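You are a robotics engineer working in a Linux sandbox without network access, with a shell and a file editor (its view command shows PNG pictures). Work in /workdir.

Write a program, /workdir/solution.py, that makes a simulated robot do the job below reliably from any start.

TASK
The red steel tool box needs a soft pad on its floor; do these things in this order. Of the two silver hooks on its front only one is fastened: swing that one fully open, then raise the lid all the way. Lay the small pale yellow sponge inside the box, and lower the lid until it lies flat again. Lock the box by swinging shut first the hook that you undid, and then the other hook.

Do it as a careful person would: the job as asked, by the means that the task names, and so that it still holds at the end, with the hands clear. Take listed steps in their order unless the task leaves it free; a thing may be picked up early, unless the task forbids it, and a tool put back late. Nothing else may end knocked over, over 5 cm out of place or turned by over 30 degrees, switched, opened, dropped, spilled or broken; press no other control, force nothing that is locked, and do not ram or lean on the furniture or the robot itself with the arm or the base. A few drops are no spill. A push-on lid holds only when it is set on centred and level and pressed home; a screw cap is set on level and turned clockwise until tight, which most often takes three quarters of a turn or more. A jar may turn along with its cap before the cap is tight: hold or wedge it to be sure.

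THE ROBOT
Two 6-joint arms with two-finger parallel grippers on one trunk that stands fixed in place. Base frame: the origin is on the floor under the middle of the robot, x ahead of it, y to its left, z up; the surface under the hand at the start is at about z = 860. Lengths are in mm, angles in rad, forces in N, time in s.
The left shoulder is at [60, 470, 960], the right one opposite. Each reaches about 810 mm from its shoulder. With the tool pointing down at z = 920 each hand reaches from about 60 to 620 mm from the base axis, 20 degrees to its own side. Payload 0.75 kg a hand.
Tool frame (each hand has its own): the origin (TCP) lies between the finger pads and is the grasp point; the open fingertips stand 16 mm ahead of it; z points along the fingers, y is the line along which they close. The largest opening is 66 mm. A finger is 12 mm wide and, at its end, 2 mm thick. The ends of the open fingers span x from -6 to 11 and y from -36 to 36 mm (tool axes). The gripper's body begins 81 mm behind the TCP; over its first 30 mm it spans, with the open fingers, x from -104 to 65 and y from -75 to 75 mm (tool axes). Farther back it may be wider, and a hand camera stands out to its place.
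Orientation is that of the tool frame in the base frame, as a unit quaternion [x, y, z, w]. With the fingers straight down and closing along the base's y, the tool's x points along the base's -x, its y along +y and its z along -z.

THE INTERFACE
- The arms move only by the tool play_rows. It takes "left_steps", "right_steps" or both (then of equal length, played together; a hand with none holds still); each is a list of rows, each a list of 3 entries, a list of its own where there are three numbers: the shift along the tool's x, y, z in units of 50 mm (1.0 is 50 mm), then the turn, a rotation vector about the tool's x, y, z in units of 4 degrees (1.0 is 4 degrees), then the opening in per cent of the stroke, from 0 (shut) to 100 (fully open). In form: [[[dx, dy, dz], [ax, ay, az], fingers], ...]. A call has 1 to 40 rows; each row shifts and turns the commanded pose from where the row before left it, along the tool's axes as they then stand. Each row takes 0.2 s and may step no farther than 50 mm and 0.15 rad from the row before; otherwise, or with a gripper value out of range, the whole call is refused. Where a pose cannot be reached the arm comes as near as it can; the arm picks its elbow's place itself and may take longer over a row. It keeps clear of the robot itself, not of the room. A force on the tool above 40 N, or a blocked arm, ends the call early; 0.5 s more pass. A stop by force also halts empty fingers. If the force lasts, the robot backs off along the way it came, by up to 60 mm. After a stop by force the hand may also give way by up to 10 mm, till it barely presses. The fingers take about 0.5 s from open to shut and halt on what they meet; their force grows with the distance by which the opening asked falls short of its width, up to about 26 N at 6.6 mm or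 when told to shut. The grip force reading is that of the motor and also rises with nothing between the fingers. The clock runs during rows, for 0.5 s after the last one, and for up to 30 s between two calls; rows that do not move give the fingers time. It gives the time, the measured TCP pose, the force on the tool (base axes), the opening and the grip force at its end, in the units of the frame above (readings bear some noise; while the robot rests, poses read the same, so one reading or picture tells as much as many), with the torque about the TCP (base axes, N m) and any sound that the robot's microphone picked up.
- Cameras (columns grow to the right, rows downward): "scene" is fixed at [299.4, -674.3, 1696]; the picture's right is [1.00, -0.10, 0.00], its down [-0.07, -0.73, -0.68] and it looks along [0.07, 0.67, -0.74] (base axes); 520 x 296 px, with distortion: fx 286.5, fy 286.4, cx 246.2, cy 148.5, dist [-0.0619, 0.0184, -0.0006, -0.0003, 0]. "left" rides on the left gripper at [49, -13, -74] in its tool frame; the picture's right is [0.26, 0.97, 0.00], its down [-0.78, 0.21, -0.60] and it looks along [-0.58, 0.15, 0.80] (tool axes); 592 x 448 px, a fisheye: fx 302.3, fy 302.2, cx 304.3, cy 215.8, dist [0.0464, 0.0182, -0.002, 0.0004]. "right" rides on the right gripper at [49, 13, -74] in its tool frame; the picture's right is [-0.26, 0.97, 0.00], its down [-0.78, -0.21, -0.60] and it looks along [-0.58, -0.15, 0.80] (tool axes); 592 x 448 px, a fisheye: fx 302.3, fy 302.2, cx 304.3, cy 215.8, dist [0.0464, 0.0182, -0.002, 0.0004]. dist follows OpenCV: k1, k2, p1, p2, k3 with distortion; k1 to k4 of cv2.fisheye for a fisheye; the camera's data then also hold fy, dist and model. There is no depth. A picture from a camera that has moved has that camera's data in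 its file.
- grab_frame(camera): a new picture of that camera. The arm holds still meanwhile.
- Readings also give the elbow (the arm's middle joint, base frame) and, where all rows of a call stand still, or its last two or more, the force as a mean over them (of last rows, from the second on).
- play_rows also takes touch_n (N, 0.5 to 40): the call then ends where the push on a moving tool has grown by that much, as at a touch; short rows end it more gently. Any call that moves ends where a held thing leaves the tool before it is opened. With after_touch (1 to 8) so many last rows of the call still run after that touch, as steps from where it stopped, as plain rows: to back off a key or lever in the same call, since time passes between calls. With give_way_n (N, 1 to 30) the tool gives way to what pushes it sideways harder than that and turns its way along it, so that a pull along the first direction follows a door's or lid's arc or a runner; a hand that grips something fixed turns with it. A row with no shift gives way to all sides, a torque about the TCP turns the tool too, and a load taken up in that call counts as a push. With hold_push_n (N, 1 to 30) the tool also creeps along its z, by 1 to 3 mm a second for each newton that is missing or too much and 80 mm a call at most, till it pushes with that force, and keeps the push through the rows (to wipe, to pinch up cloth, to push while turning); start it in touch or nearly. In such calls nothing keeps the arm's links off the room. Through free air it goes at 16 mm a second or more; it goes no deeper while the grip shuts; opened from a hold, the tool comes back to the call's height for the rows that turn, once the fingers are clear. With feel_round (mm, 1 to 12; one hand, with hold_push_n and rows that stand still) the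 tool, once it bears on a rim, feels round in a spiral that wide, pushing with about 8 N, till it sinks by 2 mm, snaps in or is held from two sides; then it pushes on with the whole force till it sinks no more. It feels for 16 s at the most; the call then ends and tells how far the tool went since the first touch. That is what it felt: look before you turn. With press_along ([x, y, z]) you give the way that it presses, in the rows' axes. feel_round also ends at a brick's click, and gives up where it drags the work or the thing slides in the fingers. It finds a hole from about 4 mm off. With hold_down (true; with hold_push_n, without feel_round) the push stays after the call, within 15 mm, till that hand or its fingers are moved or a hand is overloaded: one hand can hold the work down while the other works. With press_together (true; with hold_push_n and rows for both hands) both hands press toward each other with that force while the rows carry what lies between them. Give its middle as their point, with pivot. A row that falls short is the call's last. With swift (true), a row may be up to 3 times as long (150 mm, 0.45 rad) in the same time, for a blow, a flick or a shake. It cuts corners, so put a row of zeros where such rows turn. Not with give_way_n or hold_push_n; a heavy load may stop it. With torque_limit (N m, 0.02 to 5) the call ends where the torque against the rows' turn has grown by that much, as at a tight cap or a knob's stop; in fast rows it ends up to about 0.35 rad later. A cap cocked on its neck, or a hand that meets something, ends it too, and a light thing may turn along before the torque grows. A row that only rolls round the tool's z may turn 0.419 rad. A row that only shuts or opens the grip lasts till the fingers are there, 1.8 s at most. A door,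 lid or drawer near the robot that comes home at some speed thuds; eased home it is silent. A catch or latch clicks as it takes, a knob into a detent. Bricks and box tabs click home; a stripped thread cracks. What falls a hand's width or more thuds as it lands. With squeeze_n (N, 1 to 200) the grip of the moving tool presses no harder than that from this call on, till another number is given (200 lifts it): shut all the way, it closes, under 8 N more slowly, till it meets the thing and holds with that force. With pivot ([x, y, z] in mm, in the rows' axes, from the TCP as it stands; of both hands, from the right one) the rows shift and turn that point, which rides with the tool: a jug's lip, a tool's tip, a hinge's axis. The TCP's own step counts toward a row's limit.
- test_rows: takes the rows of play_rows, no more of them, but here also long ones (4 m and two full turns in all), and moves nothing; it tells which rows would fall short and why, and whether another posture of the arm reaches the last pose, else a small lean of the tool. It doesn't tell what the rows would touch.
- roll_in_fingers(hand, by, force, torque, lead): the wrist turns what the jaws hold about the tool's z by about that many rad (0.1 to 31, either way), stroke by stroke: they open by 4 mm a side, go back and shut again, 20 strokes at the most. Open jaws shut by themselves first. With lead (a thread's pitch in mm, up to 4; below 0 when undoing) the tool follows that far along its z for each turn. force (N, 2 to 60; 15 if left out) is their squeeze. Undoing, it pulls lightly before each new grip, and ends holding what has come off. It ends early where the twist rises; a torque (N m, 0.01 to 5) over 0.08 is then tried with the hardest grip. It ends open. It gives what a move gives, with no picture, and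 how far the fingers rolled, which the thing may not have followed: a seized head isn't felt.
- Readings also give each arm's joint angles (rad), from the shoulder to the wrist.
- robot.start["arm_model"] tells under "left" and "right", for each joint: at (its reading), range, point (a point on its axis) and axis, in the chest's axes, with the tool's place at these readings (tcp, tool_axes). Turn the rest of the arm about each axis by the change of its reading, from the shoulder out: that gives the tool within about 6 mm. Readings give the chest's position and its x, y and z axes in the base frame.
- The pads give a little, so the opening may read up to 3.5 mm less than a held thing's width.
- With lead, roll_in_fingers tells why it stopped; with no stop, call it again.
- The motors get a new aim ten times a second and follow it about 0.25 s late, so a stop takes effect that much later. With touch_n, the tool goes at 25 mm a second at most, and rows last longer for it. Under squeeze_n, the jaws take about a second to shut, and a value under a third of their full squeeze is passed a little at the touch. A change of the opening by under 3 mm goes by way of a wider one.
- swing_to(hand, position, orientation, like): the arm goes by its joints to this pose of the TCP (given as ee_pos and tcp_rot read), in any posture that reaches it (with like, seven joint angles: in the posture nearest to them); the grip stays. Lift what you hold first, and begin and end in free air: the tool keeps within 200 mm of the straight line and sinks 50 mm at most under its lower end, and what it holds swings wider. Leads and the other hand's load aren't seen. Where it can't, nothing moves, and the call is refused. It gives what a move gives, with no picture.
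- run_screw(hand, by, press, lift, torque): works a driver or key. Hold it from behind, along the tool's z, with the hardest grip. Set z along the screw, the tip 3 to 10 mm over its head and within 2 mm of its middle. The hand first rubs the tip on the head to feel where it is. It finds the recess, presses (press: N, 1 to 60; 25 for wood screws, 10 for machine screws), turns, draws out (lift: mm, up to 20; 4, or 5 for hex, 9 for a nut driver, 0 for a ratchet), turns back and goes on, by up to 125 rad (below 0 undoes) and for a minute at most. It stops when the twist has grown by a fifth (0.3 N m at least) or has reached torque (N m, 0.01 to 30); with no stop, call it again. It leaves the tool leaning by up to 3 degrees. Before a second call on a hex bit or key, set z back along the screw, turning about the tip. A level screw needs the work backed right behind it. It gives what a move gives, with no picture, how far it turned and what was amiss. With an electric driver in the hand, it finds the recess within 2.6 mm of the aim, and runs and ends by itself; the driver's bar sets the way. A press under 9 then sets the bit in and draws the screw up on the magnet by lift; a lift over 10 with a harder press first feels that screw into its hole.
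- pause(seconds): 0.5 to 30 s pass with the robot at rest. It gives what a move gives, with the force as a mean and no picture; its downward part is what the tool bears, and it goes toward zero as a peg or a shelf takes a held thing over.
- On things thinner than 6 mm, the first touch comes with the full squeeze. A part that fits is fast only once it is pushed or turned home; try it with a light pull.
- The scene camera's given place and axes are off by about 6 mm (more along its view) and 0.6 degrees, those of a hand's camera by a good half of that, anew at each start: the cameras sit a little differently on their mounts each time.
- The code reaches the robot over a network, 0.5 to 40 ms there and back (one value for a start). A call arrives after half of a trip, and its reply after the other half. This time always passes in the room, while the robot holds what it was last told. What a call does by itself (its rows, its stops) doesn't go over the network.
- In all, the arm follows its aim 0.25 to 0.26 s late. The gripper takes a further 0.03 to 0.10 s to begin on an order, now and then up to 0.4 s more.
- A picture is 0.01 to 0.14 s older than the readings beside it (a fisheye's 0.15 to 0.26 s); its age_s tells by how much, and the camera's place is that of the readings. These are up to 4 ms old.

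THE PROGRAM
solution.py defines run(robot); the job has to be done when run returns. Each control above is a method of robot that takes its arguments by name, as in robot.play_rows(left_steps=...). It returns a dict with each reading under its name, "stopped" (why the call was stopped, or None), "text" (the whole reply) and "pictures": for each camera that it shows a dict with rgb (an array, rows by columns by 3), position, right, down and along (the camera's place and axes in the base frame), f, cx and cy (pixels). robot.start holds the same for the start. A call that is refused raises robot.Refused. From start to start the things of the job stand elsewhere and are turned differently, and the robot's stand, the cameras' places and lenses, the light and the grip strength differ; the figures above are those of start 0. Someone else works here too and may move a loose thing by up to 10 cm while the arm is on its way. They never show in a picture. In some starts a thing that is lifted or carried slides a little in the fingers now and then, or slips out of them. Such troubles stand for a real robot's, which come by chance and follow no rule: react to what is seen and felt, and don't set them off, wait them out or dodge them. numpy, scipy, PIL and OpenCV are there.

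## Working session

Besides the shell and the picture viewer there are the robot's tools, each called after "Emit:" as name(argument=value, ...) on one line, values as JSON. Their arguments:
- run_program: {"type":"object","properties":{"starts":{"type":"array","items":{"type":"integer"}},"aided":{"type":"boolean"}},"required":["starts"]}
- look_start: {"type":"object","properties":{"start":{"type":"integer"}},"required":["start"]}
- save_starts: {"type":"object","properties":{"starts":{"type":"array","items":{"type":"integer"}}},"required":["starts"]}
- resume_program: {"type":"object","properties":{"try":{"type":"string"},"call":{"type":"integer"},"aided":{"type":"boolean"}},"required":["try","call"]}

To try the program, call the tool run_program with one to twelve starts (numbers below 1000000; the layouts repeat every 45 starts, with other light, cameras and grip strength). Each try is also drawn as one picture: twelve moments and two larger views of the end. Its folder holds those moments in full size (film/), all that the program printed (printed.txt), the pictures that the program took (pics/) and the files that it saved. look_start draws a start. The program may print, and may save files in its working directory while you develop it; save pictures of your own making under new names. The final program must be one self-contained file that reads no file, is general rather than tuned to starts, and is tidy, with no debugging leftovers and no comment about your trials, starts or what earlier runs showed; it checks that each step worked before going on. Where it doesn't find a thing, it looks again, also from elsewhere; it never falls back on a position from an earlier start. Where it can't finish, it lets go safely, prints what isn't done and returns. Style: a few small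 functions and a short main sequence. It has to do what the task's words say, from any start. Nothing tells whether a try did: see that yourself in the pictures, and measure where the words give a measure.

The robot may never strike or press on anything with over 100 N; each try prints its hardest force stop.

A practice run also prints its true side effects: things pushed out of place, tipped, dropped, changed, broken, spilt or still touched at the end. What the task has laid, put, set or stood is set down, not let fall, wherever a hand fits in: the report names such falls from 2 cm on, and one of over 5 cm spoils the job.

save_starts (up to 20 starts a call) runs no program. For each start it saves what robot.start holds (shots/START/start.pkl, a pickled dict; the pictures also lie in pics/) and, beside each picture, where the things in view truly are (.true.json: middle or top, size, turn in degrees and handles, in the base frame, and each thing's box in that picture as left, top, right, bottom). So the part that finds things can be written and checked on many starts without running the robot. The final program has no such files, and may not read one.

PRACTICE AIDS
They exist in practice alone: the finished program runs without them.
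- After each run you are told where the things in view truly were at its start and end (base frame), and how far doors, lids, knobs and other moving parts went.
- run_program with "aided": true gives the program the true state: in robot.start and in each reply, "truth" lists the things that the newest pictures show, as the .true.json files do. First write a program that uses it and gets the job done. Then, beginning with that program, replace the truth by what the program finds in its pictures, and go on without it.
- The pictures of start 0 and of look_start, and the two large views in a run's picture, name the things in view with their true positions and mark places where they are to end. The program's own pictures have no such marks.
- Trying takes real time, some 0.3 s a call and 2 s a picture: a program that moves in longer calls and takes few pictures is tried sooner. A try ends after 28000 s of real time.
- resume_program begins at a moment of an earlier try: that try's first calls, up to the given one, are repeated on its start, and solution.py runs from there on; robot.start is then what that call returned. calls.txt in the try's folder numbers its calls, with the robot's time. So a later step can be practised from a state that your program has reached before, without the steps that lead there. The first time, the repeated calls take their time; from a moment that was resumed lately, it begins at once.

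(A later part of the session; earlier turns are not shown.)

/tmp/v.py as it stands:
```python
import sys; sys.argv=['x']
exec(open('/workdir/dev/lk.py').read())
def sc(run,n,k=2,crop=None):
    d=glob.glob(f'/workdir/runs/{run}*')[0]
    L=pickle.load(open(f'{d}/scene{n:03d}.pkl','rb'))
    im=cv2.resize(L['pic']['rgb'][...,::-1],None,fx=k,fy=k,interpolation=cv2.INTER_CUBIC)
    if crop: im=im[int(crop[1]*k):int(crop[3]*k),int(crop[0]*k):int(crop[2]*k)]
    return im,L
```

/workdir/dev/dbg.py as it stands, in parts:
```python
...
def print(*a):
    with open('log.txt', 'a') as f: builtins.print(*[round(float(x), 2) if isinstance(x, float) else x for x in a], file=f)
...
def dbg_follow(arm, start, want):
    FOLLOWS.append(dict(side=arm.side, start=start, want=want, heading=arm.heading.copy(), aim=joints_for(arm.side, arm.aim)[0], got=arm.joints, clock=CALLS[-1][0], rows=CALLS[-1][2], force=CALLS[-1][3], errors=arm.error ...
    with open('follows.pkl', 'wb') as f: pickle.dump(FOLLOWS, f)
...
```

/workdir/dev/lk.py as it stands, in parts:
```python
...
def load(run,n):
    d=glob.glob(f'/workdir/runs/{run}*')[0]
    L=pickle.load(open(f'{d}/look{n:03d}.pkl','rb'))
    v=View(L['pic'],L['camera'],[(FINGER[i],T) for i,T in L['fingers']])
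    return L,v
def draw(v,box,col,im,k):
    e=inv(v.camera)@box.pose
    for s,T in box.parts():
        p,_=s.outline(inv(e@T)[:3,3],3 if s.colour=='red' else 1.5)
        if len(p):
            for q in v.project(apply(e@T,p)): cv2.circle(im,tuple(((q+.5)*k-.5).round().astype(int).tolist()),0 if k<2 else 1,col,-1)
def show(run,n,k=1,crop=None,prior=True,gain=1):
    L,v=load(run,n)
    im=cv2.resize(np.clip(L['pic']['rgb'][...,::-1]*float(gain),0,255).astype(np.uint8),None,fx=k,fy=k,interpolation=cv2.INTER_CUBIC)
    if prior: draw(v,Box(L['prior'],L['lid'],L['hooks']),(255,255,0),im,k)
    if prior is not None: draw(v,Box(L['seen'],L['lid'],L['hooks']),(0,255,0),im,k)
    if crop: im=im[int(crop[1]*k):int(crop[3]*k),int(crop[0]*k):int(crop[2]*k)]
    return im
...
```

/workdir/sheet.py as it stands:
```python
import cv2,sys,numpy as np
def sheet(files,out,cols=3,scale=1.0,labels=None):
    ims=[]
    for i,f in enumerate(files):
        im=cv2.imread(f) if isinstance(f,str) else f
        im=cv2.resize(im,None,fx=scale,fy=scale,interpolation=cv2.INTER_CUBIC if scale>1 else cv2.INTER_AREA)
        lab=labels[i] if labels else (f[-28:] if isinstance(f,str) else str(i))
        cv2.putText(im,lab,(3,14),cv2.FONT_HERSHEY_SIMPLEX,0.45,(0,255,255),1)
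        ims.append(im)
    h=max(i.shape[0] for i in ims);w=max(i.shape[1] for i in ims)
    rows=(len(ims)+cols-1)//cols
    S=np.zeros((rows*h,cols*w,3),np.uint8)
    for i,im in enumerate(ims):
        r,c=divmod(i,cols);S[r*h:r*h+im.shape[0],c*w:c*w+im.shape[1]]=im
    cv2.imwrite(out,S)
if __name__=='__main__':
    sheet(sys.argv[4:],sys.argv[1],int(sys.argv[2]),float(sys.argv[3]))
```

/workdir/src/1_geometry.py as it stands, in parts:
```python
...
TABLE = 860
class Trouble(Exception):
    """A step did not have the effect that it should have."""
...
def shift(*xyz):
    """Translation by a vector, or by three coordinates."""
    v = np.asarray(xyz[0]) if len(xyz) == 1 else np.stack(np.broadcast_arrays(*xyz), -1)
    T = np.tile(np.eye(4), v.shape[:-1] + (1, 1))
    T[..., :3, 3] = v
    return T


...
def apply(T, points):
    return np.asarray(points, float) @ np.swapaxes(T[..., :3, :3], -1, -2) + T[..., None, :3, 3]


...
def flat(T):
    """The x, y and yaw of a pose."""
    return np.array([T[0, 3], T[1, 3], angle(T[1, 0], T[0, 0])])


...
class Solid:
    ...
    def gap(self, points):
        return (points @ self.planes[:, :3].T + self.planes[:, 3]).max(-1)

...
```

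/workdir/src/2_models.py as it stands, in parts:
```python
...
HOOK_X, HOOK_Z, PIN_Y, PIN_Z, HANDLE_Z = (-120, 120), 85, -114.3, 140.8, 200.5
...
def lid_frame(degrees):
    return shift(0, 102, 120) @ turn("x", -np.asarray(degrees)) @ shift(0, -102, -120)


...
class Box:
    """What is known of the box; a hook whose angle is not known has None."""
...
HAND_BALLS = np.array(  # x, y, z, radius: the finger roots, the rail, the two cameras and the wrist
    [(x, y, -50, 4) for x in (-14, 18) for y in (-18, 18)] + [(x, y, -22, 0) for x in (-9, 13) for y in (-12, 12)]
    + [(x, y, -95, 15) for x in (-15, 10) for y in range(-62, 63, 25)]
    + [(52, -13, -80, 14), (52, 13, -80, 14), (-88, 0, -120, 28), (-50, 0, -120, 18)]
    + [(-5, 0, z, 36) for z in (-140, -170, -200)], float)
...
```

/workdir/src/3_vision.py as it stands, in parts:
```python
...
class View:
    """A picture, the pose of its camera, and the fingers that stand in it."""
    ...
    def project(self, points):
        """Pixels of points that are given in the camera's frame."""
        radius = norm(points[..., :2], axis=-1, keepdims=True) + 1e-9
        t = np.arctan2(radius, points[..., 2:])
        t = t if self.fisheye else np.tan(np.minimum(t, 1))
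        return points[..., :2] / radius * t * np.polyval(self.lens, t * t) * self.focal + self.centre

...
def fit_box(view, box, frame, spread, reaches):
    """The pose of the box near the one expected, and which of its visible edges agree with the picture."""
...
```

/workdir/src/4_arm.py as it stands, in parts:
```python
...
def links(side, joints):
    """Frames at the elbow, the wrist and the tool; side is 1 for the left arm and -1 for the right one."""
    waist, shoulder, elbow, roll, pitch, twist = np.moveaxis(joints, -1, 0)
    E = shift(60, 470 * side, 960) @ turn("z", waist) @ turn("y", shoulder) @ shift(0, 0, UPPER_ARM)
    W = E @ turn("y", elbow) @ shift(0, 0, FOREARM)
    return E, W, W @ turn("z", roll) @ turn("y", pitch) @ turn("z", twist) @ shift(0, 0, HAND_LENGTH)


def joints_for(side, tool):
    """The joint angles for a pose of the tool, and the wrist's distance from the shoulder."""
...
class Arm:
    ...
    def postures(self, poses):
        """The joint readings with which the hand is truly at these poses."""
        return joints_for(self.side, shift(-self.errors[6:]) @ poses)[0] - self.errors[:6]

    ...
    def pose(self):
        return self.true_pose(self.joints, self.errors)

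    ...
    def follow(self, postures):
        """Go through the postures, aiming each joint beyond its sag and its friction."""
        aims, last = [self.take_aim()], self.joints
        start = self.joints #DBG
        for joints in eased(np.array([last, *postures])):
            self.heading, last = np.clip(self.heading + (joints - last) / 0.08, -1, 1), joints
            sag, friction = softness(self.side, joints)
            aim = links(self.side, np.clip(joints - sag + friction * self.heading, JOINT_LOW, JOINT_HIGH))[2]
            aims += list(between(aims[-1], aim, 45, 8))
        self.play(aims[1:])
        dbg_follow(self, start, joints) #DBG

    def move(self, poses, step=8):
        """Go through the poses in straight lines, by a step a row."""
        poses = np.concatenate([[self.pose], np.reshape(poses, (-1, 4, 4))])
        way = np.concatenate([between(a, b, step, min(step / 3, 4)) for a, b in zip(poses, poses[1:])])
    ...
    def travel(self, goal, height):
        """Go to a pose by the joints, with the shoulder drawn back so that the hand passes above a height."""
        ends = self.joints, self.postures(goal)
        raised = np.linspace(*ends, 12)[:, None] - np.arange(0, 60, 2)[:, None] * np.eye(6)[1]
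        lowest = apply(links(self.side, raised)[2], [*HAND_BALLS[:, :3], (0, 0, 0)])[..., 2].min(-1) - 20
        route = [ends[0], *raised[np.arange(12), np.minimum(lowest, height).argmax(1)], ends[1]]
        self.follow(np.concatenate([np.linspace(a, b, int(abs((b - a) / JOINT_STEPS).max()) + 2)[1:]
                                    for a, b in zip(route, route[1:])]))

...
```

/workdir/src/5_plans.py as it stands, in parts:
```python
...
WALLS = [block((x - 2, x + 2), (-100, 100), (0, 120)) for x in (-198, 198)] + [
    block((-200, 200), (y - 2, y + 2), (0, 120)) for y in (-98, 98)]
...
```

View /tmp/a.png

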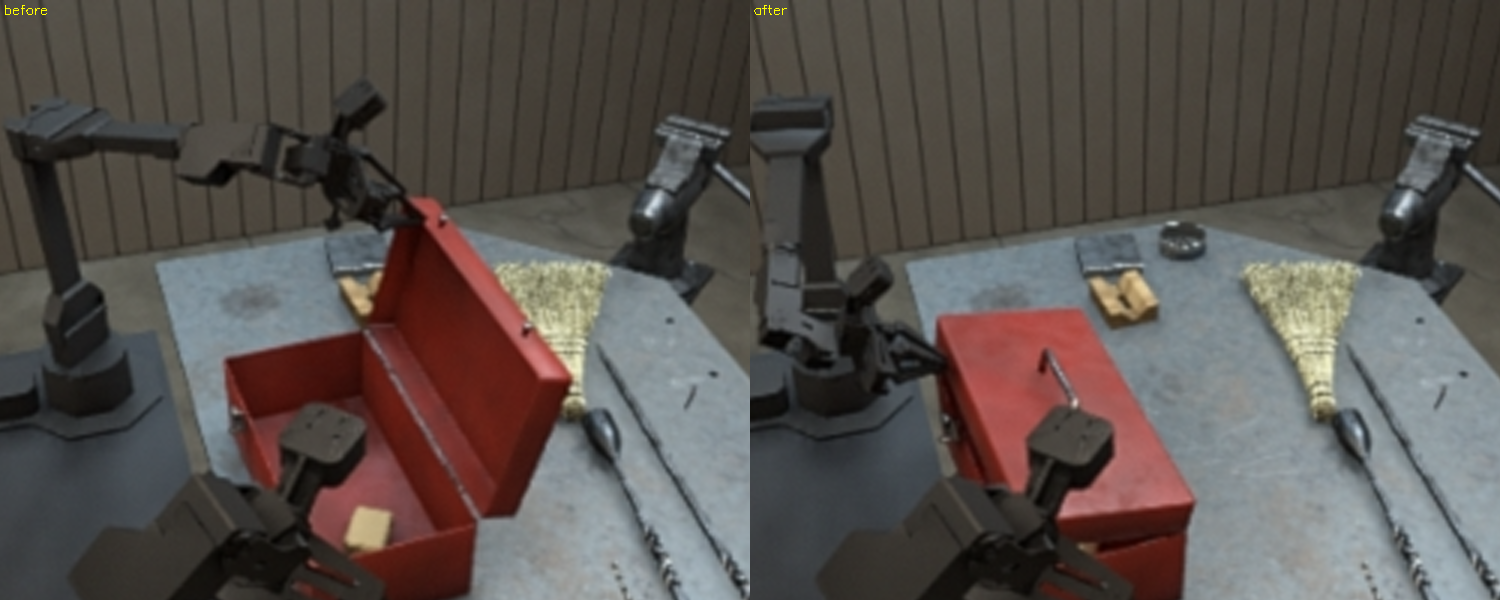

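```bash
cd /workdir; cat > /tmp/w.py <<'E'
exec(open('/tmp/v.py').read())
for run,lo,hi in(('016_start2',225,262),('016_start39',220,240),('016_start39',300,312)):
  print(run)
  for f in pickle.load(open(f'runs/{run}/follows.pkl','rb')):
    if lo<f['clock']<hi:
        E,W,T=links(f['side'],f['got']); T2=links(f['side'],f['want'])
        print(f['clock'],f['rows'],'start',f['start'].round(),'want',f['want'].round(),'got',f['got'].round(),'W',W[:3,3].round(),'Wwant',T2[1][:3,3].round(),'T',T[:3,3].round(),f['force'])
E
python3 /tmp/w.py; sed -n 80,100p runs/016_start2/calls.txt;  cat runs/016_start2/printed.txt | tail -20
```

```text
016_start2
238.1 14 start [-40.  13.  71.  47.  55. -54.] want [ -90.   -6.  116.   62.   82. -107.] got [ -89.   -6.  116.   64.   82. -106.] W [  65.  220. 1163.] Wwant [  62.  220. 1163.] T [ 242.  226. 1072.] [0.1, -0.9, 9.5]
252.1 25 start [ -92.   -2.  122.   69.   82. -117.] want [ -92.   -0.  123.   63.   78. -119.] got [ -92.   -2.  122.   69.   81. -118.] W [  51.  222. 1114.] Wwant [  49.  220. 1104.] T [ 236.  225. 1038.] [-7.8, 4.2, 35.8]
261.2 13 start [ -92.   -2.  123.   69.   81. -118.] want [-103.   -2.  118.   58.   89. -118.] got [-102.   -2.  118.   61.   91. -118.] W [   6.  217. 1134.] Wwant [   2.  218. 1135.] T [ 187.  224. 1050.] [14.7, 8.7, 5.5]
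016_start39
234.5 10 start [70. 47. 58. -7. 34. 12.] want [70. 52. 58. -7. 34. 10.] got [70. 48. 57. -6. 34. 11.] W [ 238.   15. 1086.] Wwant [ 239.   20. 1049.] T [294. 134. 936.] [-10.6, -29.6, 23.7]
238.5 11 start [70. 48. 57. -6. 34. 11.] want [70. 44. 57. -6. 43.  9.] got [70. 44. 57. -6. 43.  9.] W [ 231.    7. 1124.] Wwant [ 232.    7. 1124.] T [285. 114. 965.] [1.1, 4.0, -6.7]
016_start39
306.6 22 start [-124.  -23.  134.   49.  103. -127.] want [-98.  -5. 112.  32.  88. -98.] got [ -87.   -5.  127.   37.   71. -110.] W [  73.  244. 1103.] Wwant [  25.  213. 1174.] T [185. 276. 941.] [-2.0, 11.0, -0.3]
80 216.1 s grab_frame
81 216.2 s grab_frame
82 217.8 s play_rows
83 220.1 s play_rows
84 220.1 s grab_frame
85 222.0 s play_rows
86 222.0 s grab_frame
87 224.8 s play_rows
88 226.2 s play_rows
89 234.7 s play_rows
90 238.1 s play_rows
91 245.8 s play_rows
92 246.6 s swing_to
93 252.1 s play_rows
94 252.1 s grab_frame
95 258.1 s play_rows
96 261.2 s play_rows
97 267.1 s play_rows
98 267.2 s grab_frame
99 267.2 s grab_frame
100 270.1 s play_rows
```

```bash
cd /workdir; python3 sheet.py /tmp/a.png 2 1.3 runs/016_start2/pics/116_left.png runs/016_start2/pics/122_left.png runs/016_start2/film/08_267s.png runs/016_start39/film/07*.png; ls runs/016_start39/film
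```

```text
00_0s.png
01_42s.png
02_72s.png
03_94s.png
04_120s.png
05_144s.png
06_207s.png
07_258s.png
08_307s.png
09_363s.png
10_452s.png
11_482s.png
```

View /tmp/a.png

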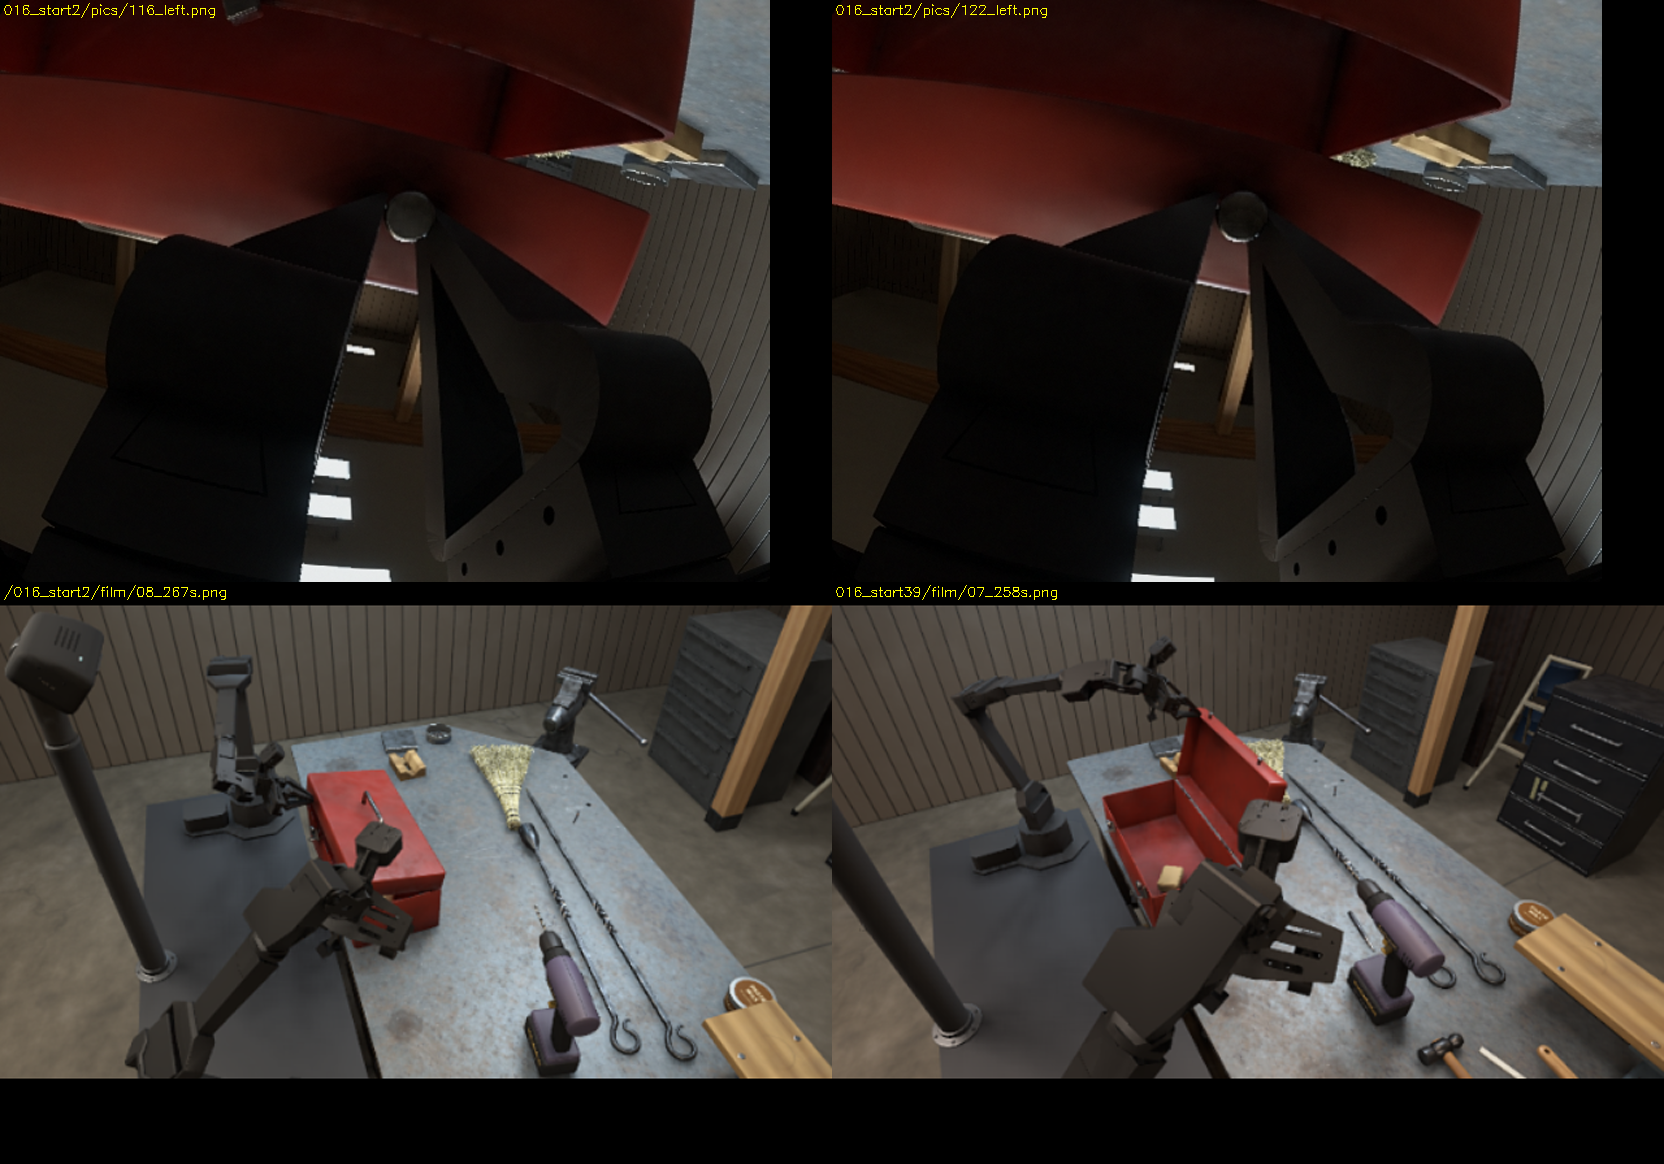

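```bash
cd /workdir; cat > /tmp/w.py <<'E'
exec(open('/tmp/v.py').read())
L,v=load('016_start2',16)
tool=L['pose']
box=Box(L['prior'],10.2,L['hooks'])
pin=apply(box.pose@lid_frame(10.2),[(-120,PIN_Y,PIN_Z)])[0]
box.pose=shift(apply(tool,[(3.5,0,7)])[0]-pin)@box.pose
seen,agree=fit_box(v,box,tool,(4,4,4,2,2,2),(40,20,10,5,3,3))
print(agree.sum(),len(agree))
lid=seen@lid_frame(10.2)
print('pin in tool',apply(inv(tool)@lid,[(-120,PIN_Y,PIN_Z)]))
print('tips in lid',apply(inv(lid)@tool,[(-0.6,5,15.2),(9.5,5,15.2),(-0.6,-5,15.2),(9.5,-5,15.2)]), (inv(lid)@tool)[:3,2])
im=cv2.resize(np.clip(L['pic']['rgb'][...,::-1]*2.5,0,255).astype(np.uint8),None,fx=2,fy=2,interpolation=cv2.INTER_CUBIC)
draw(v,Box(seen,10.2,L['hooks']),(0,255,0),im,2)
cv2.imwrite('/tmp/a.png',im[:700])
E
python3 /tmp/w.py; grep -h -A2 "^pinch 1[01]" runs/01[3456]*/log.txt runs/01[34]*/printed.txt 2>/dev/null| grep -v "^--" | cut -c1-50 | paste - - - 
```

```text
43 66
pin in tool [[ 4.58 -2.55  7.13]]
tips in lid [[-127.   -104.81  143.93]
 [-127.26 -107.27  134.14]
 [-117.02 -105.36  143.81]
 [-117.27 -107.83  134.02]] [ 0.05  0.97 -0.25]
pinch 11.5 [-1.2  1.6 -0.9]	carried 11.6 [-0.  -4.8  0.3]	   held lid 105.0
pinch 11.7 [ 1.6  0.8 -0.2]	carried 11.7 [1.2 1.  1.4]	   held lid -0.0
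pinch 10.0 [ 0.4  0.  -0. ]	carried 10.0 [-4.8  5.2  0.2]	  scene17 269/283 [-5.7 -3.8 -0.1] [-0.9  1.7]
pinch 11.7 [ 1.2  1.8 -0.5]	carried 11.8 [-0.8 -1.2  6.5]	   held lid 105.0
pinch 11.6 [ 0.4  0.7 -0.9]	carried 11.6 [ 1.2  2.1 -2.8]	   held lid 0.3
pinch 11.7 [ 0.4  2.  -0.3]	carried 11.7 [1.  0.6 3. ]	carried 11.7 [1.2 1.1 4. ]
pinch 11.7 [-0.1  1.2 -1.7]	carried 9.9 [ 5.4 -0.8  5.5]	   STOP 245.8 stopped in row 37 (left hand): the f
pinch 11.5 [0.5 0.2 1. ]	carried 11.5 [ 0.6  6.  -1.6]	carried 11.5 [-0.1  4.9 -1.5]
pinch 11.7 [ 0.3  1.3 -4.2]	carried 11.7 [-0.1 -3.  -3. ]	carried 11.7 [-0.3 -3.9  2.7]
pinch 11.7 [ 0.9 -1.2  1. ]	carried 11.7 [-1.6  2.6  1. ]	== lay_sponge ()
pinch 11.7 [ 0.8 -0.4 -0. ]	carried 11.7 [ 0.2 -3.1  2.2]	== swing_hook (0, 0)
```

View /tmp/a.png

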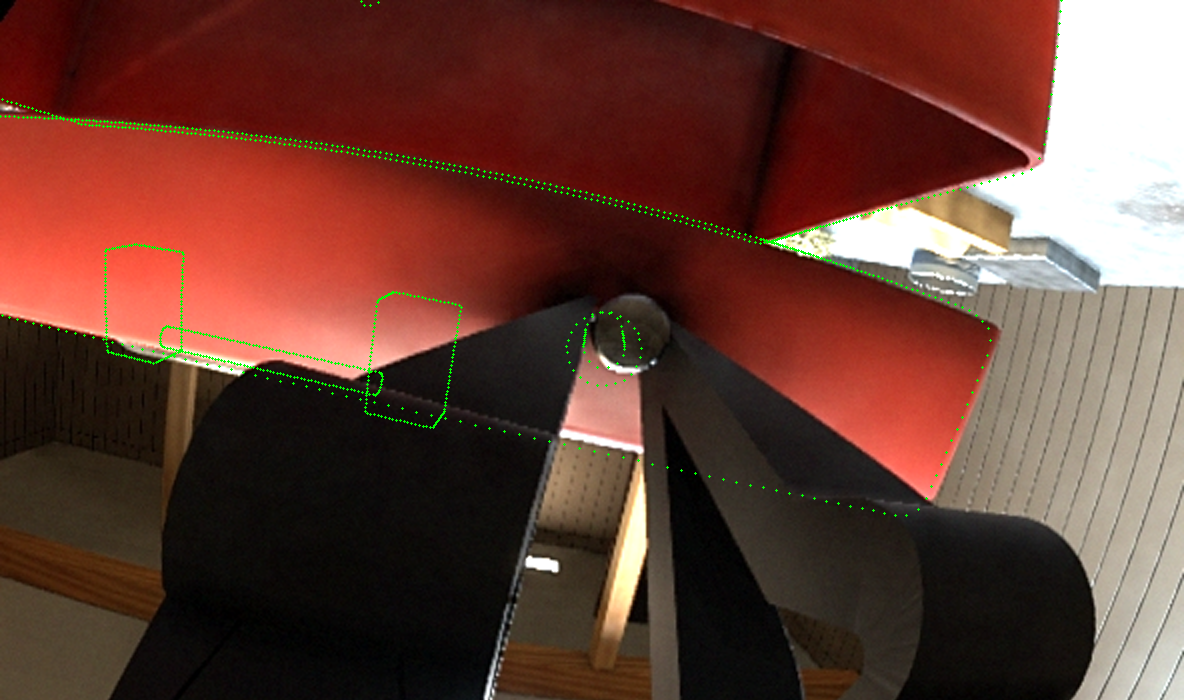

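```bash
cd /workdir; cat > /tmp/w.py <<'E'
exec(open('/tmp/v.py').read())
import os,re
# held-lid pictures = hand pictures that are not look pkls
ims=[];labs=[]
for run in ('015_start0','015_start19','016_start2','016_start39'):
    d=f'runs/{run}'
    looks=[pickle.load(open(f,'rb')) for f in sorted(glob.glob(d+'/look*.pkl'))]
    for f in sorted(glob.glob(d+'/pics/*_left.png')+glob.glob(d+'/pics/*_right.png'))[2:]:
        im=cv2.imread(f)
        if any(np.abs(im[::8,::8,::-1].astype(int)-L['pic']['rgb'][::8,::8]).mean()<0.5 for L in looks): continue
        red=(im[...,2].astype(int)-im[...,1])[100:220,250:380].mean()
        dark=(im[250:300,280:340].mean())
        side=f.split('_')[-1][:-4]
        L=[l for l in looks if l['name']==side]
        if not L: continue
        L=L[0]; v=View(L['pic'],np.eye(4))
        k=3; x0,y0=230,100
        c=cv2.resize(np.clip(im[y0:y0+140,x0:x0+160]*2.5,0,255).astype(np.uint8),None,fx=k,fy=k,interpolation=cv2.INTER_CUBIC)
        for p,col in (((3.5,0,7),(0,255,0)),((8.5,0,7),(0,255,255)),((3.5,0,12),(255,255,0))):
            q=(v.project(apply(inv(L['mount']),[p]))[0]-[x0,y0]+.5)*k
            cv2.circle(c,tuple(q.round().astype(int).tolist()),3,col,-1)
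        if dark<60: ims.append(c); labs.append(f[5:])
sheet(ims,'/tmp/a.png',4,0.8,labs); print(labs)
E
python3 /tmp/w.py
```

```text
['015_start0/pics/091_right.png', '015_start0/pics/127_right.png', '015_start0/pics/129_right.png', '015_start19/pics/118_right.png', '015_start19/pics/127_right.png', '015_start19/pics/146_left.png', '015_start19/pics/148_left.png', '016_start2/pics/076_left.png', '016_start2/pics/086_right.png', '016_start2/pics/095_right.png', '016_start2/pics/116_left.png', '016_start39/pics/088_left.png', '016_start39/pics/098_right.png', '016_start39/pics/130_left.png']
```

View /tmp/a.png

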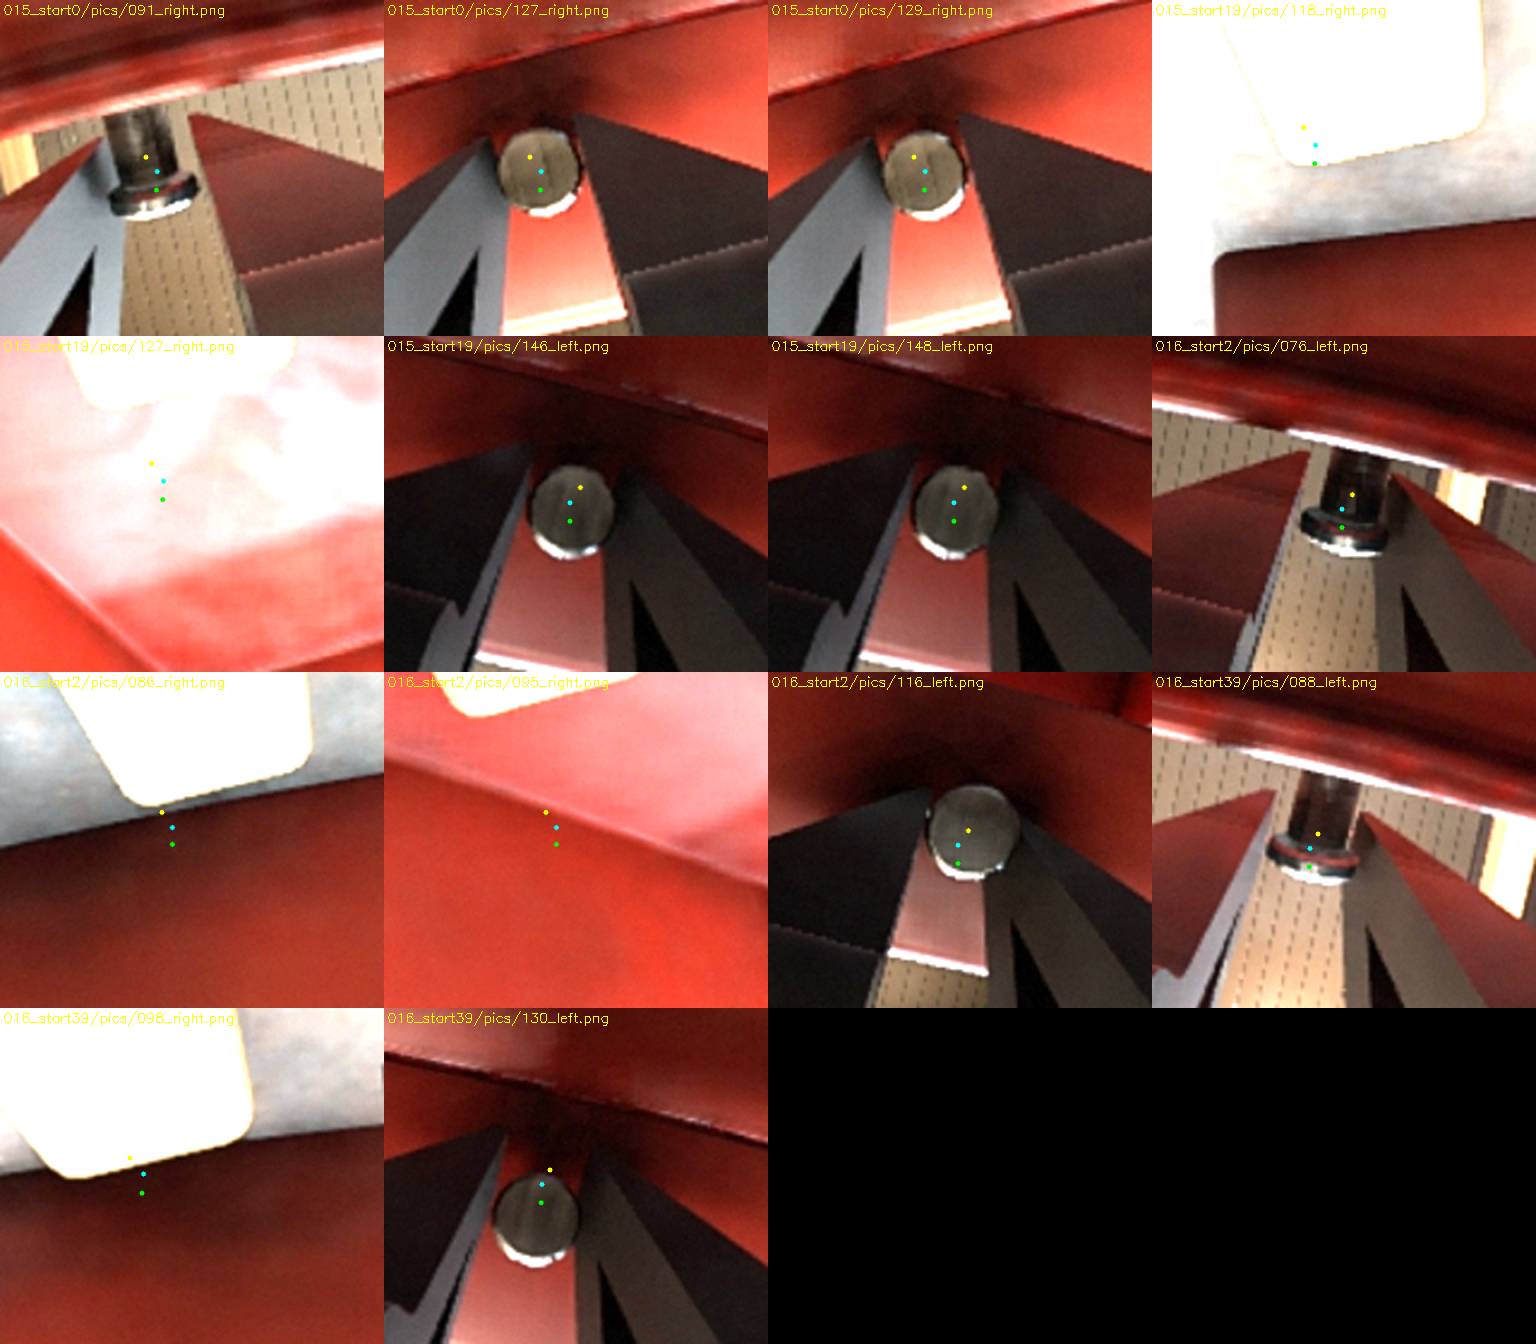

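```bash
cd /workdir; cat > /tmp/w.py <<'E'
exec(open('/tmp/v.py').read())
run='016_start39'
for n in (9,10): 
    a,L=sc(run,n); print(flat(L['prior']),flat(L['seen']),L['truth']['tool box']['centre'])
box=L['prior']
for f in pickle.load(open(f'runs/{run}/follows.pkl','rb')):
    if 232<f['clock']<236:
        for key in('got','want'):
            T=inv(box)@shift(f['errors'][6:])@links(f['side'],f[key]+f['errors'][:6])[2]
            print(key);print(T)
            P=apply(T,HAND_BALLS[:,:3]); g=np.min([w.gap(P) for w in WALLS],0)-HAND_BALLS[:,3]
            for i in np.argsort(g)[:4]: print(HAND_BALLS[i],P[i],g[i])
E
python3 /tmp/w.py; grep -n "track\|slid" runs/016_start39/log.txt; ls runs/016_start39/pics | tr '\n' ' ' | sed 's/[0-9a-z_]*json//g'
```

```text
[296.   211.68 -91.03] [298.04 212.71 -90.95] [309.0, 203.0, 922.0]
[298.04 212.71 -90.95] [298.08 213.81 -91.22] [309.0, 204.0, 922.0]
got
[[ 0.66 -0.48 -0.58 68.45]
 [-0.39 -0.88  0.29  1.11]
 [-0.65  0.04 -0.76 75.01]
 [ 0.    0.    0.    1.  ]]
[ 10.  38. -95.  15.] [111.98 -63.44 142.15] 17.55536366401894
[ 10. -62. -95.  15.] [160.07  24.16 138.6 ] 20.92997860951516
[ 52. -13. -80.  14.] [155.34 -30.67 101.71] 26.655371824251745
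[-15.  38. -95.  15.] [ 95.58 -53.78 158.35] 27.216811653341182
want
[[ 0.72 -0.47 -0.52 75.45]
 [-0.38 -0.88  0.27 -0.24]
 [-0.59 -0.   -0.81 27.81]
 [ 0.    0.    0.    1.  ]]
[  -5.    0. -170.   36.] [160.23 -45.02 168.28] 12.280256033955567
[  -5.    0. -140.   36.] [144.64 -36.78 144.01] 15.359648202963342
[ 10.  38. -95.  15.] [114.24 -63.7   98.79] 17.303057831760796
[ 10. -62. -95.  15.] [160.94  24.73  98.79] 20.062427176425615
10:track 193.78 [[479.0, 127.0, -90.0], [479.0, 212.0, -90.0], [299.0, 212.0, -90.0], [279.0, 310.0, -90.0]] 0.9 [2.0, 2.0]
20:slid [-85.   0.   0.] offset 0 got [-82.7  -3.3  -0.1]
29:slid [  -3. -177.   -0.] offset 0 got [  -3.1 -179.8   -1. ]
124:slid [-10. 164.   4.] offset 5 got [ -4.2 163.8   5.3]
133:slid [80. -1. -1.] offset 0 got [74.4  4.7  0.1]
000_left. 000_left.png 000_right. 000_right.png 000_scene. 000_scene.png 006_scene. 006_scene.png 007_left. 007_left.png 008_right. 008_right.png 011_scene. 011_scene.png 012_left. 012_left.png 015_left. 015_left.png 025_scene. 025_scene.png 027_scene. 027_scene.png 028_left. 028_left.png 031_left. 031_left.png 041_scene. 041_scene.png 045_scene. 045_scene.png 046_left. 046_left.png 050_scene. 050_scene.png 051_left. 051_left.png 054_left. 054_left.png 071_scene. 071_scene.png 072_left. 072_left.png 076_scene. 076_scene.png 077_left. 077_left.png 080_left. 080_left.png 088_left. 088_left.png 092_scene. 092_scene.png 093_left. 093_left.png 098_right. 098_right.png 109_right. 109_right.png 115_scene. 115_scene.png 116_left. 116_left.png 119_left. 119_left.png 121_left. 121_left.png 123_left. 123_left.png 130_left. 130_left.png 135_scene. 135_scene.png 136_left. 136_left.png 139_scene. 139_scene.png 140_left. 140_left.png 150_scene. 150_scene.png 151_left. 151_left.png 152_right. 152_right.png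 155_scene. 155_scene.png 156_left. 156_left.png 159_left. 159_left.png 173_scene. 173_scene.png 174_left. 174_left.png 177_scene. 177_scene.png 178_left. 178_left.png 181_left. 181_left.png 195_scene. 195_scene.png 196_left. 196_left.png 198_scene. 198_scene.png 199_left. 199_left.png 202_left. 202_left.png 209_scene. 209_scene.png 211_scene. 211_scene.png 212_left. 212_left.png 215_left. 215_left.png 222_scene. 222_scene.png 
```

```bash
cd /workdir; grep -rhoi ".\{80\}\(short\|could not reach\|as near\).\{120\}" runs/*/printed.txt runs/*/log.txt 2>/dev/null | head -5; cat > /tmp/w.py <<'E'
exec(open('/tmp/v.py').read())
for d in sorted(glob.glob('runs/01[456]*')):
    try: F=pickle.load(open(d+'/follows.pkl','rb'))
    except Exception: continue
    for f in F:
        e=f['got']-f['want']
        if abs(e).max()>3.5: print(d[5:],f['clock'],f['rows'],f['start'].round(),f['want'].round(),e.round(),f['force'])
E
python3 /tmp/w.py
```

```text
016_start2 252.1 25 [ -92.   -2.  122.   69.   82. -117.] [ -92.   -0.  123.   63.   78. -119.] [ 0. -2. -1.  6.  3.  2.] [-7.8, 4.2, 35.8]
016_start2 261.2 13 [ -92.   -2.  123.   69.   81. -118.] [-103.   -2.  118.   58.   89. -118.] [ 1. -0.  0.  4.  1.  1.] [14.7, 8.7, 5.5]
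016_start39 234.5 10 [70. 47. 58. -7. 34. 12.] [70. 52. 58. -7. 34. 10.] [-0. -4. -1.  1. -0.  1.] [-10.6, -29.6, 23.7]
016_start39 306.6 22 [-124.  -23.  134.   49.  103. -127.] [-98.  -5. 112.  32.  88. -98.] [ 11.   0.  15.   5. -17. -11.] [-2.0, 11.0, -0.3]
```

```bash
cd /workdir; cat > /tmp/w.py <<'E'
exec(open('/tmp/v.py').read())
f=[f for f in pickle.load(open('runs/016_start39/follows.pkl','rb')) if abs(f['clock']-306.6)<.2][0]
ends=f['start'],f['want']; height=TABLE+255
raised = np.linspace(*ends, 12)[:, None] - np.arange(0, 60, 2)[:, None] * np.eye(6)[1]
lowest = apply(links(1, raised)[2], [*HAND_BALLS[:, :3], (0, 0, 0)])[..., 2].min(-1) - 20
route = np.array([ends[0], *raised[np.arange(12), np.minimum(lowest, height).argmax(1)], ends[1]])
E,W,T=links(1,route)
print(np.c_[route,W[:,:3,3],T[:,:3,3]].round())
E
python3 /tmp/w.py; sed -n 1,60p runs/016_start39/printed.txt | cut -c1-300
```

```text
[[-124.  -23.  134.   49.  103. -127.  -31.  337. 1134.  140.  328. 1030.]
 [-124.  -69.  134.   49.  103. -127.   67.  481. 1197.  180.  388. 1061.]
 [-122.  -71.  132.   47.  102. -124.   75.  494. 1205.  181.  393. 1069.]
 [-119.  -76.  130.   46.  100. -122.   86.  516. 1211.  183.  402. 1078.]
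 [-117.  -76.  128.   44.   99. -119.   87.  524. 1218.  181.  406. 1087.]
 [-115.  -74.  126.   43.   98. -117.   84.  524. 1228.  177.  405. 1097.]
 [-112.  -73.  124.   41.   96. -114.   82.  523. 1238.  174.  403. 1107.]
 [-110.  -71.  122.   40.   95. -111.   79.  523. 1247.  170.  401. 1118.]
 [-107.  -69.  120.   38.   93. -109.   76.  521. 1257.  167.  399. 1128.]
 [-105.  -66.  118.   37.   92. -106.   71.  510. 1268.  162.  390. 1137.]
 [-103.  -56.  116.   35.   91. -104.   59.  464. 1279.  154.  362. 1137.]
 [-100.  -51.  114.   34.   89. -101.   54.  437. 1287.  150.  344. 1139.]
 [ -98.  -45.  112.   32.   88.  -98.   52.  409. 1291.  148.  325. 1138.]
 [ -98.   -5.  112.   32.   88.  -98.   25.  213. 1174.  137.  242. 1011.]]
```

```bash
cd /workdir; python3 - <<'E'
import re
p='src/2_models.py'; s=open(p).read()
s=s.replace("for y in range(-62, 63, 25)]","for y in np.linspace(-62, 62, 6)]"); open(p,'w').write(s)
p='src/4_arm.py'; s=open(p).read()
old=s[s.index('        """Go to a pose by the joints, with'):s.index('        self.follow(np.concatenate([np.linspace(a, b, int(abs')]
new='''        """Go to a pose by the joints, above a height: a long arm draws its shoulder back, a folded one lifts straight up."""
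        line, rise = np.linspace(self.joints, self.postures(goal), 12), np.arange(0, 60, 2)
        folded = np.clip((line[:, 2:3] - 70) / 40, 0, 1)
        drawn_back = line[:, None] - (rise * (1 - folded))[..., None] * np.eye(6)[1]
        raised = shift(0, 0, 5 * rise * folded) @ links(self.side, drawn_back)[2]
        lowest = apply(raised, [*HAND_BALLS[:, :3], (0, 0, 0)])[..., 2].min(-1) - 20
        raised = raised[np.arange(12), np.minimum(lowest, height).argmax(1)]
        route = [line[0], *joints_for(self.side, raised)[0], line[-1]]
'''
s=s.replace(old,new)
s=s.replace('''        dbg_follow(self, start, joints) #DBG
''','''        dbg_follow(self, start, joints) #DBG
        if abs(self.joints - last).max() > 8:
            self.aim = None
            raise Trouble(f"the {self.name} arm did not get to where it was sent")
''')
open(p,'w').write(s)
E
grep -v "^   off\|scene" runs/016_start9/log.txt | sed -n 1,75p | cut -c1-150
```

```text
mount left [ 51.1 -11.6 -74.3] 1.0
mount right [ 49.3  15.  -79. ] 0.98
== prepare ()
survey 0.99 0 [570.2 -34.8  93.9] 0.87
  look0 l 258/329 [12.  11.   0.5] [-2.1 -1.5  3. ] left=0.0 lid=-0.0 right=60.0
  look1 r 273/273 [13.7 17.9  3.7] [ 2.   1.5 -2.6] left=0.0 lid=-0.0 right=60.0
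front 0.0 -0.59
sponge 0.92 [ 435. -365.  102.]
edge [(295, 0.26), (289, 1.62), (283, 1.01), (277, 0.2), (217, 0.15), (211, 0.17), (205, 0.51), (199, 0.14), (163, 0.26), (157, 0.18)]
track 287.09 [[570.0, -35.0, 94.0], [570.0, -35.0, 94.0], [392.0, -35.0, 94.0], [372.0, 310.0, 94.0]] 1.32 [3.0, 2.125]
== fastened_hook ()
plan -1 0.61 547.0 [ 0.5  -0.66 -0.56] [ 0.5  -0.66 -0.56]
  look2 r 88/121 [-3.9 -1.2 -8.6] [ 0.2 -1.   1.2] left=0.0 lid=-0.0 right=60.0
  look3 r 68/100 [-0.1 -0.3  0.1] [-0.1  0.1  0.1] left=0.0 lid=-0.0 right=60.0
pinch 7.2 [-0.3 -1.  -2.9]
carried 7.2 [ 5.3 -6.3 -2. ]
slid [ 12. 178.   0.] offset 0 got [  4.9 174.4  -0.6]
plan 1 0.14 499.0 [-0.64 -0.49 -0.59] [-0.64 -0.49 -0.59]
  look4 l 161/167 [-0.6 -2.2 -1.8] [ 0.7  0.6 -0.1] left=0.0 lid=-0.0 right=60.0
  look5 l 100/123 [-0.  -0.1 -0.3] [-0.2  0.1  0.1] left=0.0 lid=-0.0 right=60.0
  look6 l 97/124 [-0.   0.7 -0.8] [-0.3  0.1  0. ] left=0.0 lid=-0.0 right=60.0
pinch 9.4 [ 0.7 -0.6 -3.4]
carried 9.4 [-1.8  0.1 -2.7]
slid [353.   3.   1.] offset 0 got [351.7   8.4  -1.7]
plan 1 1.24 559.0 [-0.7   0.17 -0.7 ] [-0.42  0.17 -0.89]
  look7 l 119/148 [ 0.5  2.7 -1.7] [-0.4  0.   0. ] left=0.1 lid=-0.0
hook 0 0.46
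== swing_hook (0, 60)
plan 1 1.23 558.0 [-0.7   0.17 -0.7 ] [-0.42  0.17 -0.89]
  look8 l 94/106 [ 0.3  0.1 -0.3] [ 0.1 -0.4 -0. ] left=0.1 lid=-0.0
  look9 l 52/52 [-1.2  0.5  1. ] [ 0.2 -0.3  0.1] left=0.1 lid=-0.0
sweep -1.0 0.3 -0.4 -0.6 -0.4 -0.3 -0.3 -3.4 0.1 1.7
pushed [ 1.8  1.7 -0.1]
   F 143.0 [-25.7, 6.0, -10.4]
  look10 l 132/182 [ 0.2  2.9 -6. ] [ 0.3 -1.3 -0.6] left=37.6 lid=-0.0 right=60.0
hook 0 42.11
plan 1 1.18 557.0 [-0.7   0.17 -0.7 ] [-0.42  0.17 -0.89]
  look11 l 96/142 [ 2.7 -1.1  2. ] [-0.5 -0.1  0.9] left=37.6 lid=-0.0
  look12 l 53/53 [-1.5 -1.1  2.6] [-0.4  0.4  0.2] left=37.6 lid=-0.0
sweep -0.8 0.8 0.5 0.0 -0.6 -0.1 -1.1 -1.6 0.8 0.3
pushed [-2.   0.3  3. ]
  look13 l 125/181 [-1.9  3.6 -4.9] [ 0.8 -0.5 -0.5] left=60.0 lid=-0.0 right=60.0
hook 0 55.43
plan 1 1.13 555.0 [-0.7   0.17 -0.7 ] [-0.42  0.17 -0.89]
   F 189.7 [-26.3, 7.5, -9.8]
  look14 l 88/142 [ 3.4 -1.1  1.6] [-0.3 -0.3  1.1] left=60.0 lid=-0.0
  look15 l 53/53 [-1.2 -1.7  2.8] [-0.5  0.6  0.1] left=60.0 lid=-0.0
sweep -1.5 -0.4 -0.5 -0.7 2.2 -0.6 0.6 -0.0 -0.2 -0.3
pushed [-1.6 -0.3  6.3]
  look16 l 126/183 [-2.1  4.3 -4.9] [ 1.  -0.6 -0.6] left=60.0 lid=-0.0 right=60.0
hook 0 55.55
swing_hook: the hook did not swing all the way
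   F 225.7 [-25.4, 4.6, -13.5]
survey 0.73 0 [367.1 308.9  91.5] 0.96
  look17 l 263/263 [ 9.9 -4.3  1.7] [ 0.4  0.9 -1.4] left=60.0 lid=-0.0
  look18 r 72/72 [ 2.  -3.6  3.7] [ 0.6  0.3 -1.6] left=60.0 lid=-0.0
sponge 0.92 [ 436. -360.  -79.]
== swing_hook (0, 60)
plan 1 1.23 558.0 [-0.7   0.17 -0.7 ] [-0.42  0.17 -0.89]
  look19 l 119/140 [-2.1  1.6  1.7] [-0.8  0.1  0.4] left=60.0 lid=-0.0
  look20 l 52/52 [-1.3  0.6  0.4] [ 0.1 -0.3  0.2] left=60.0 lid=-0.0
sweep -2.4 -1.0 -0.7 1.1 0.6 1.0 -1.0 0.5 -0.2 0.6
pushed [-1.7  0.6  2. ]
  look21 l 130/181 [-0.5  2.4 -6.5] [ 0.3 -1.5 -0.6] left=60.0 lid=-0.0 right=60.0
hook 0 55.42
plan 1 1.18 557.0 [-0.7   0.17 -0.7 ] [-0.42  0.17 -0.89]
  look22 l 88/140 [ 3.1 -0.5  1.1] [-0.3 -0.5  1.1] left=60.0 lid=-0.0
  look23 l 53/53 [-0.5 -2.   3.2] [-0.6  0.7  0.1] left=60.0 lid=-0.0
  look24 l 58/58 [-0.6  0.5  0.3] [0.1 0.3 0.1] left=60.0 lid=-0.0
sweep -2.0 -1.6 0.8 1.0 -0.2 0.4 -0.3 0.3 0.4 0.1
pushed [-2.7  0.1  2.3]
  look25 l 132/180 [-2.2  3.  -4.5] [ 0.9 -0.7 -0.5] left=60.0 lid=-0.0 right=60.0
hook 0 55.42
plan 1 1.13 555.0 [-0.7   0.17 -0.7 ] [-0.42  0.17 -0.89]
   F 325.6 [-25.4, 7.2, -9.5]
```

```bash
cd /workdir; cat > /tmp/w.py <<'E'
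exec(open('/tmp/v.py').read())
sheet([show('016_start9',n,1.5,None,False,1.3) for n in (13,14)],'/tmp/a.png',2,1,['13','14'])
E
python3 /tmp/w.py
```

```text
(no output)
```

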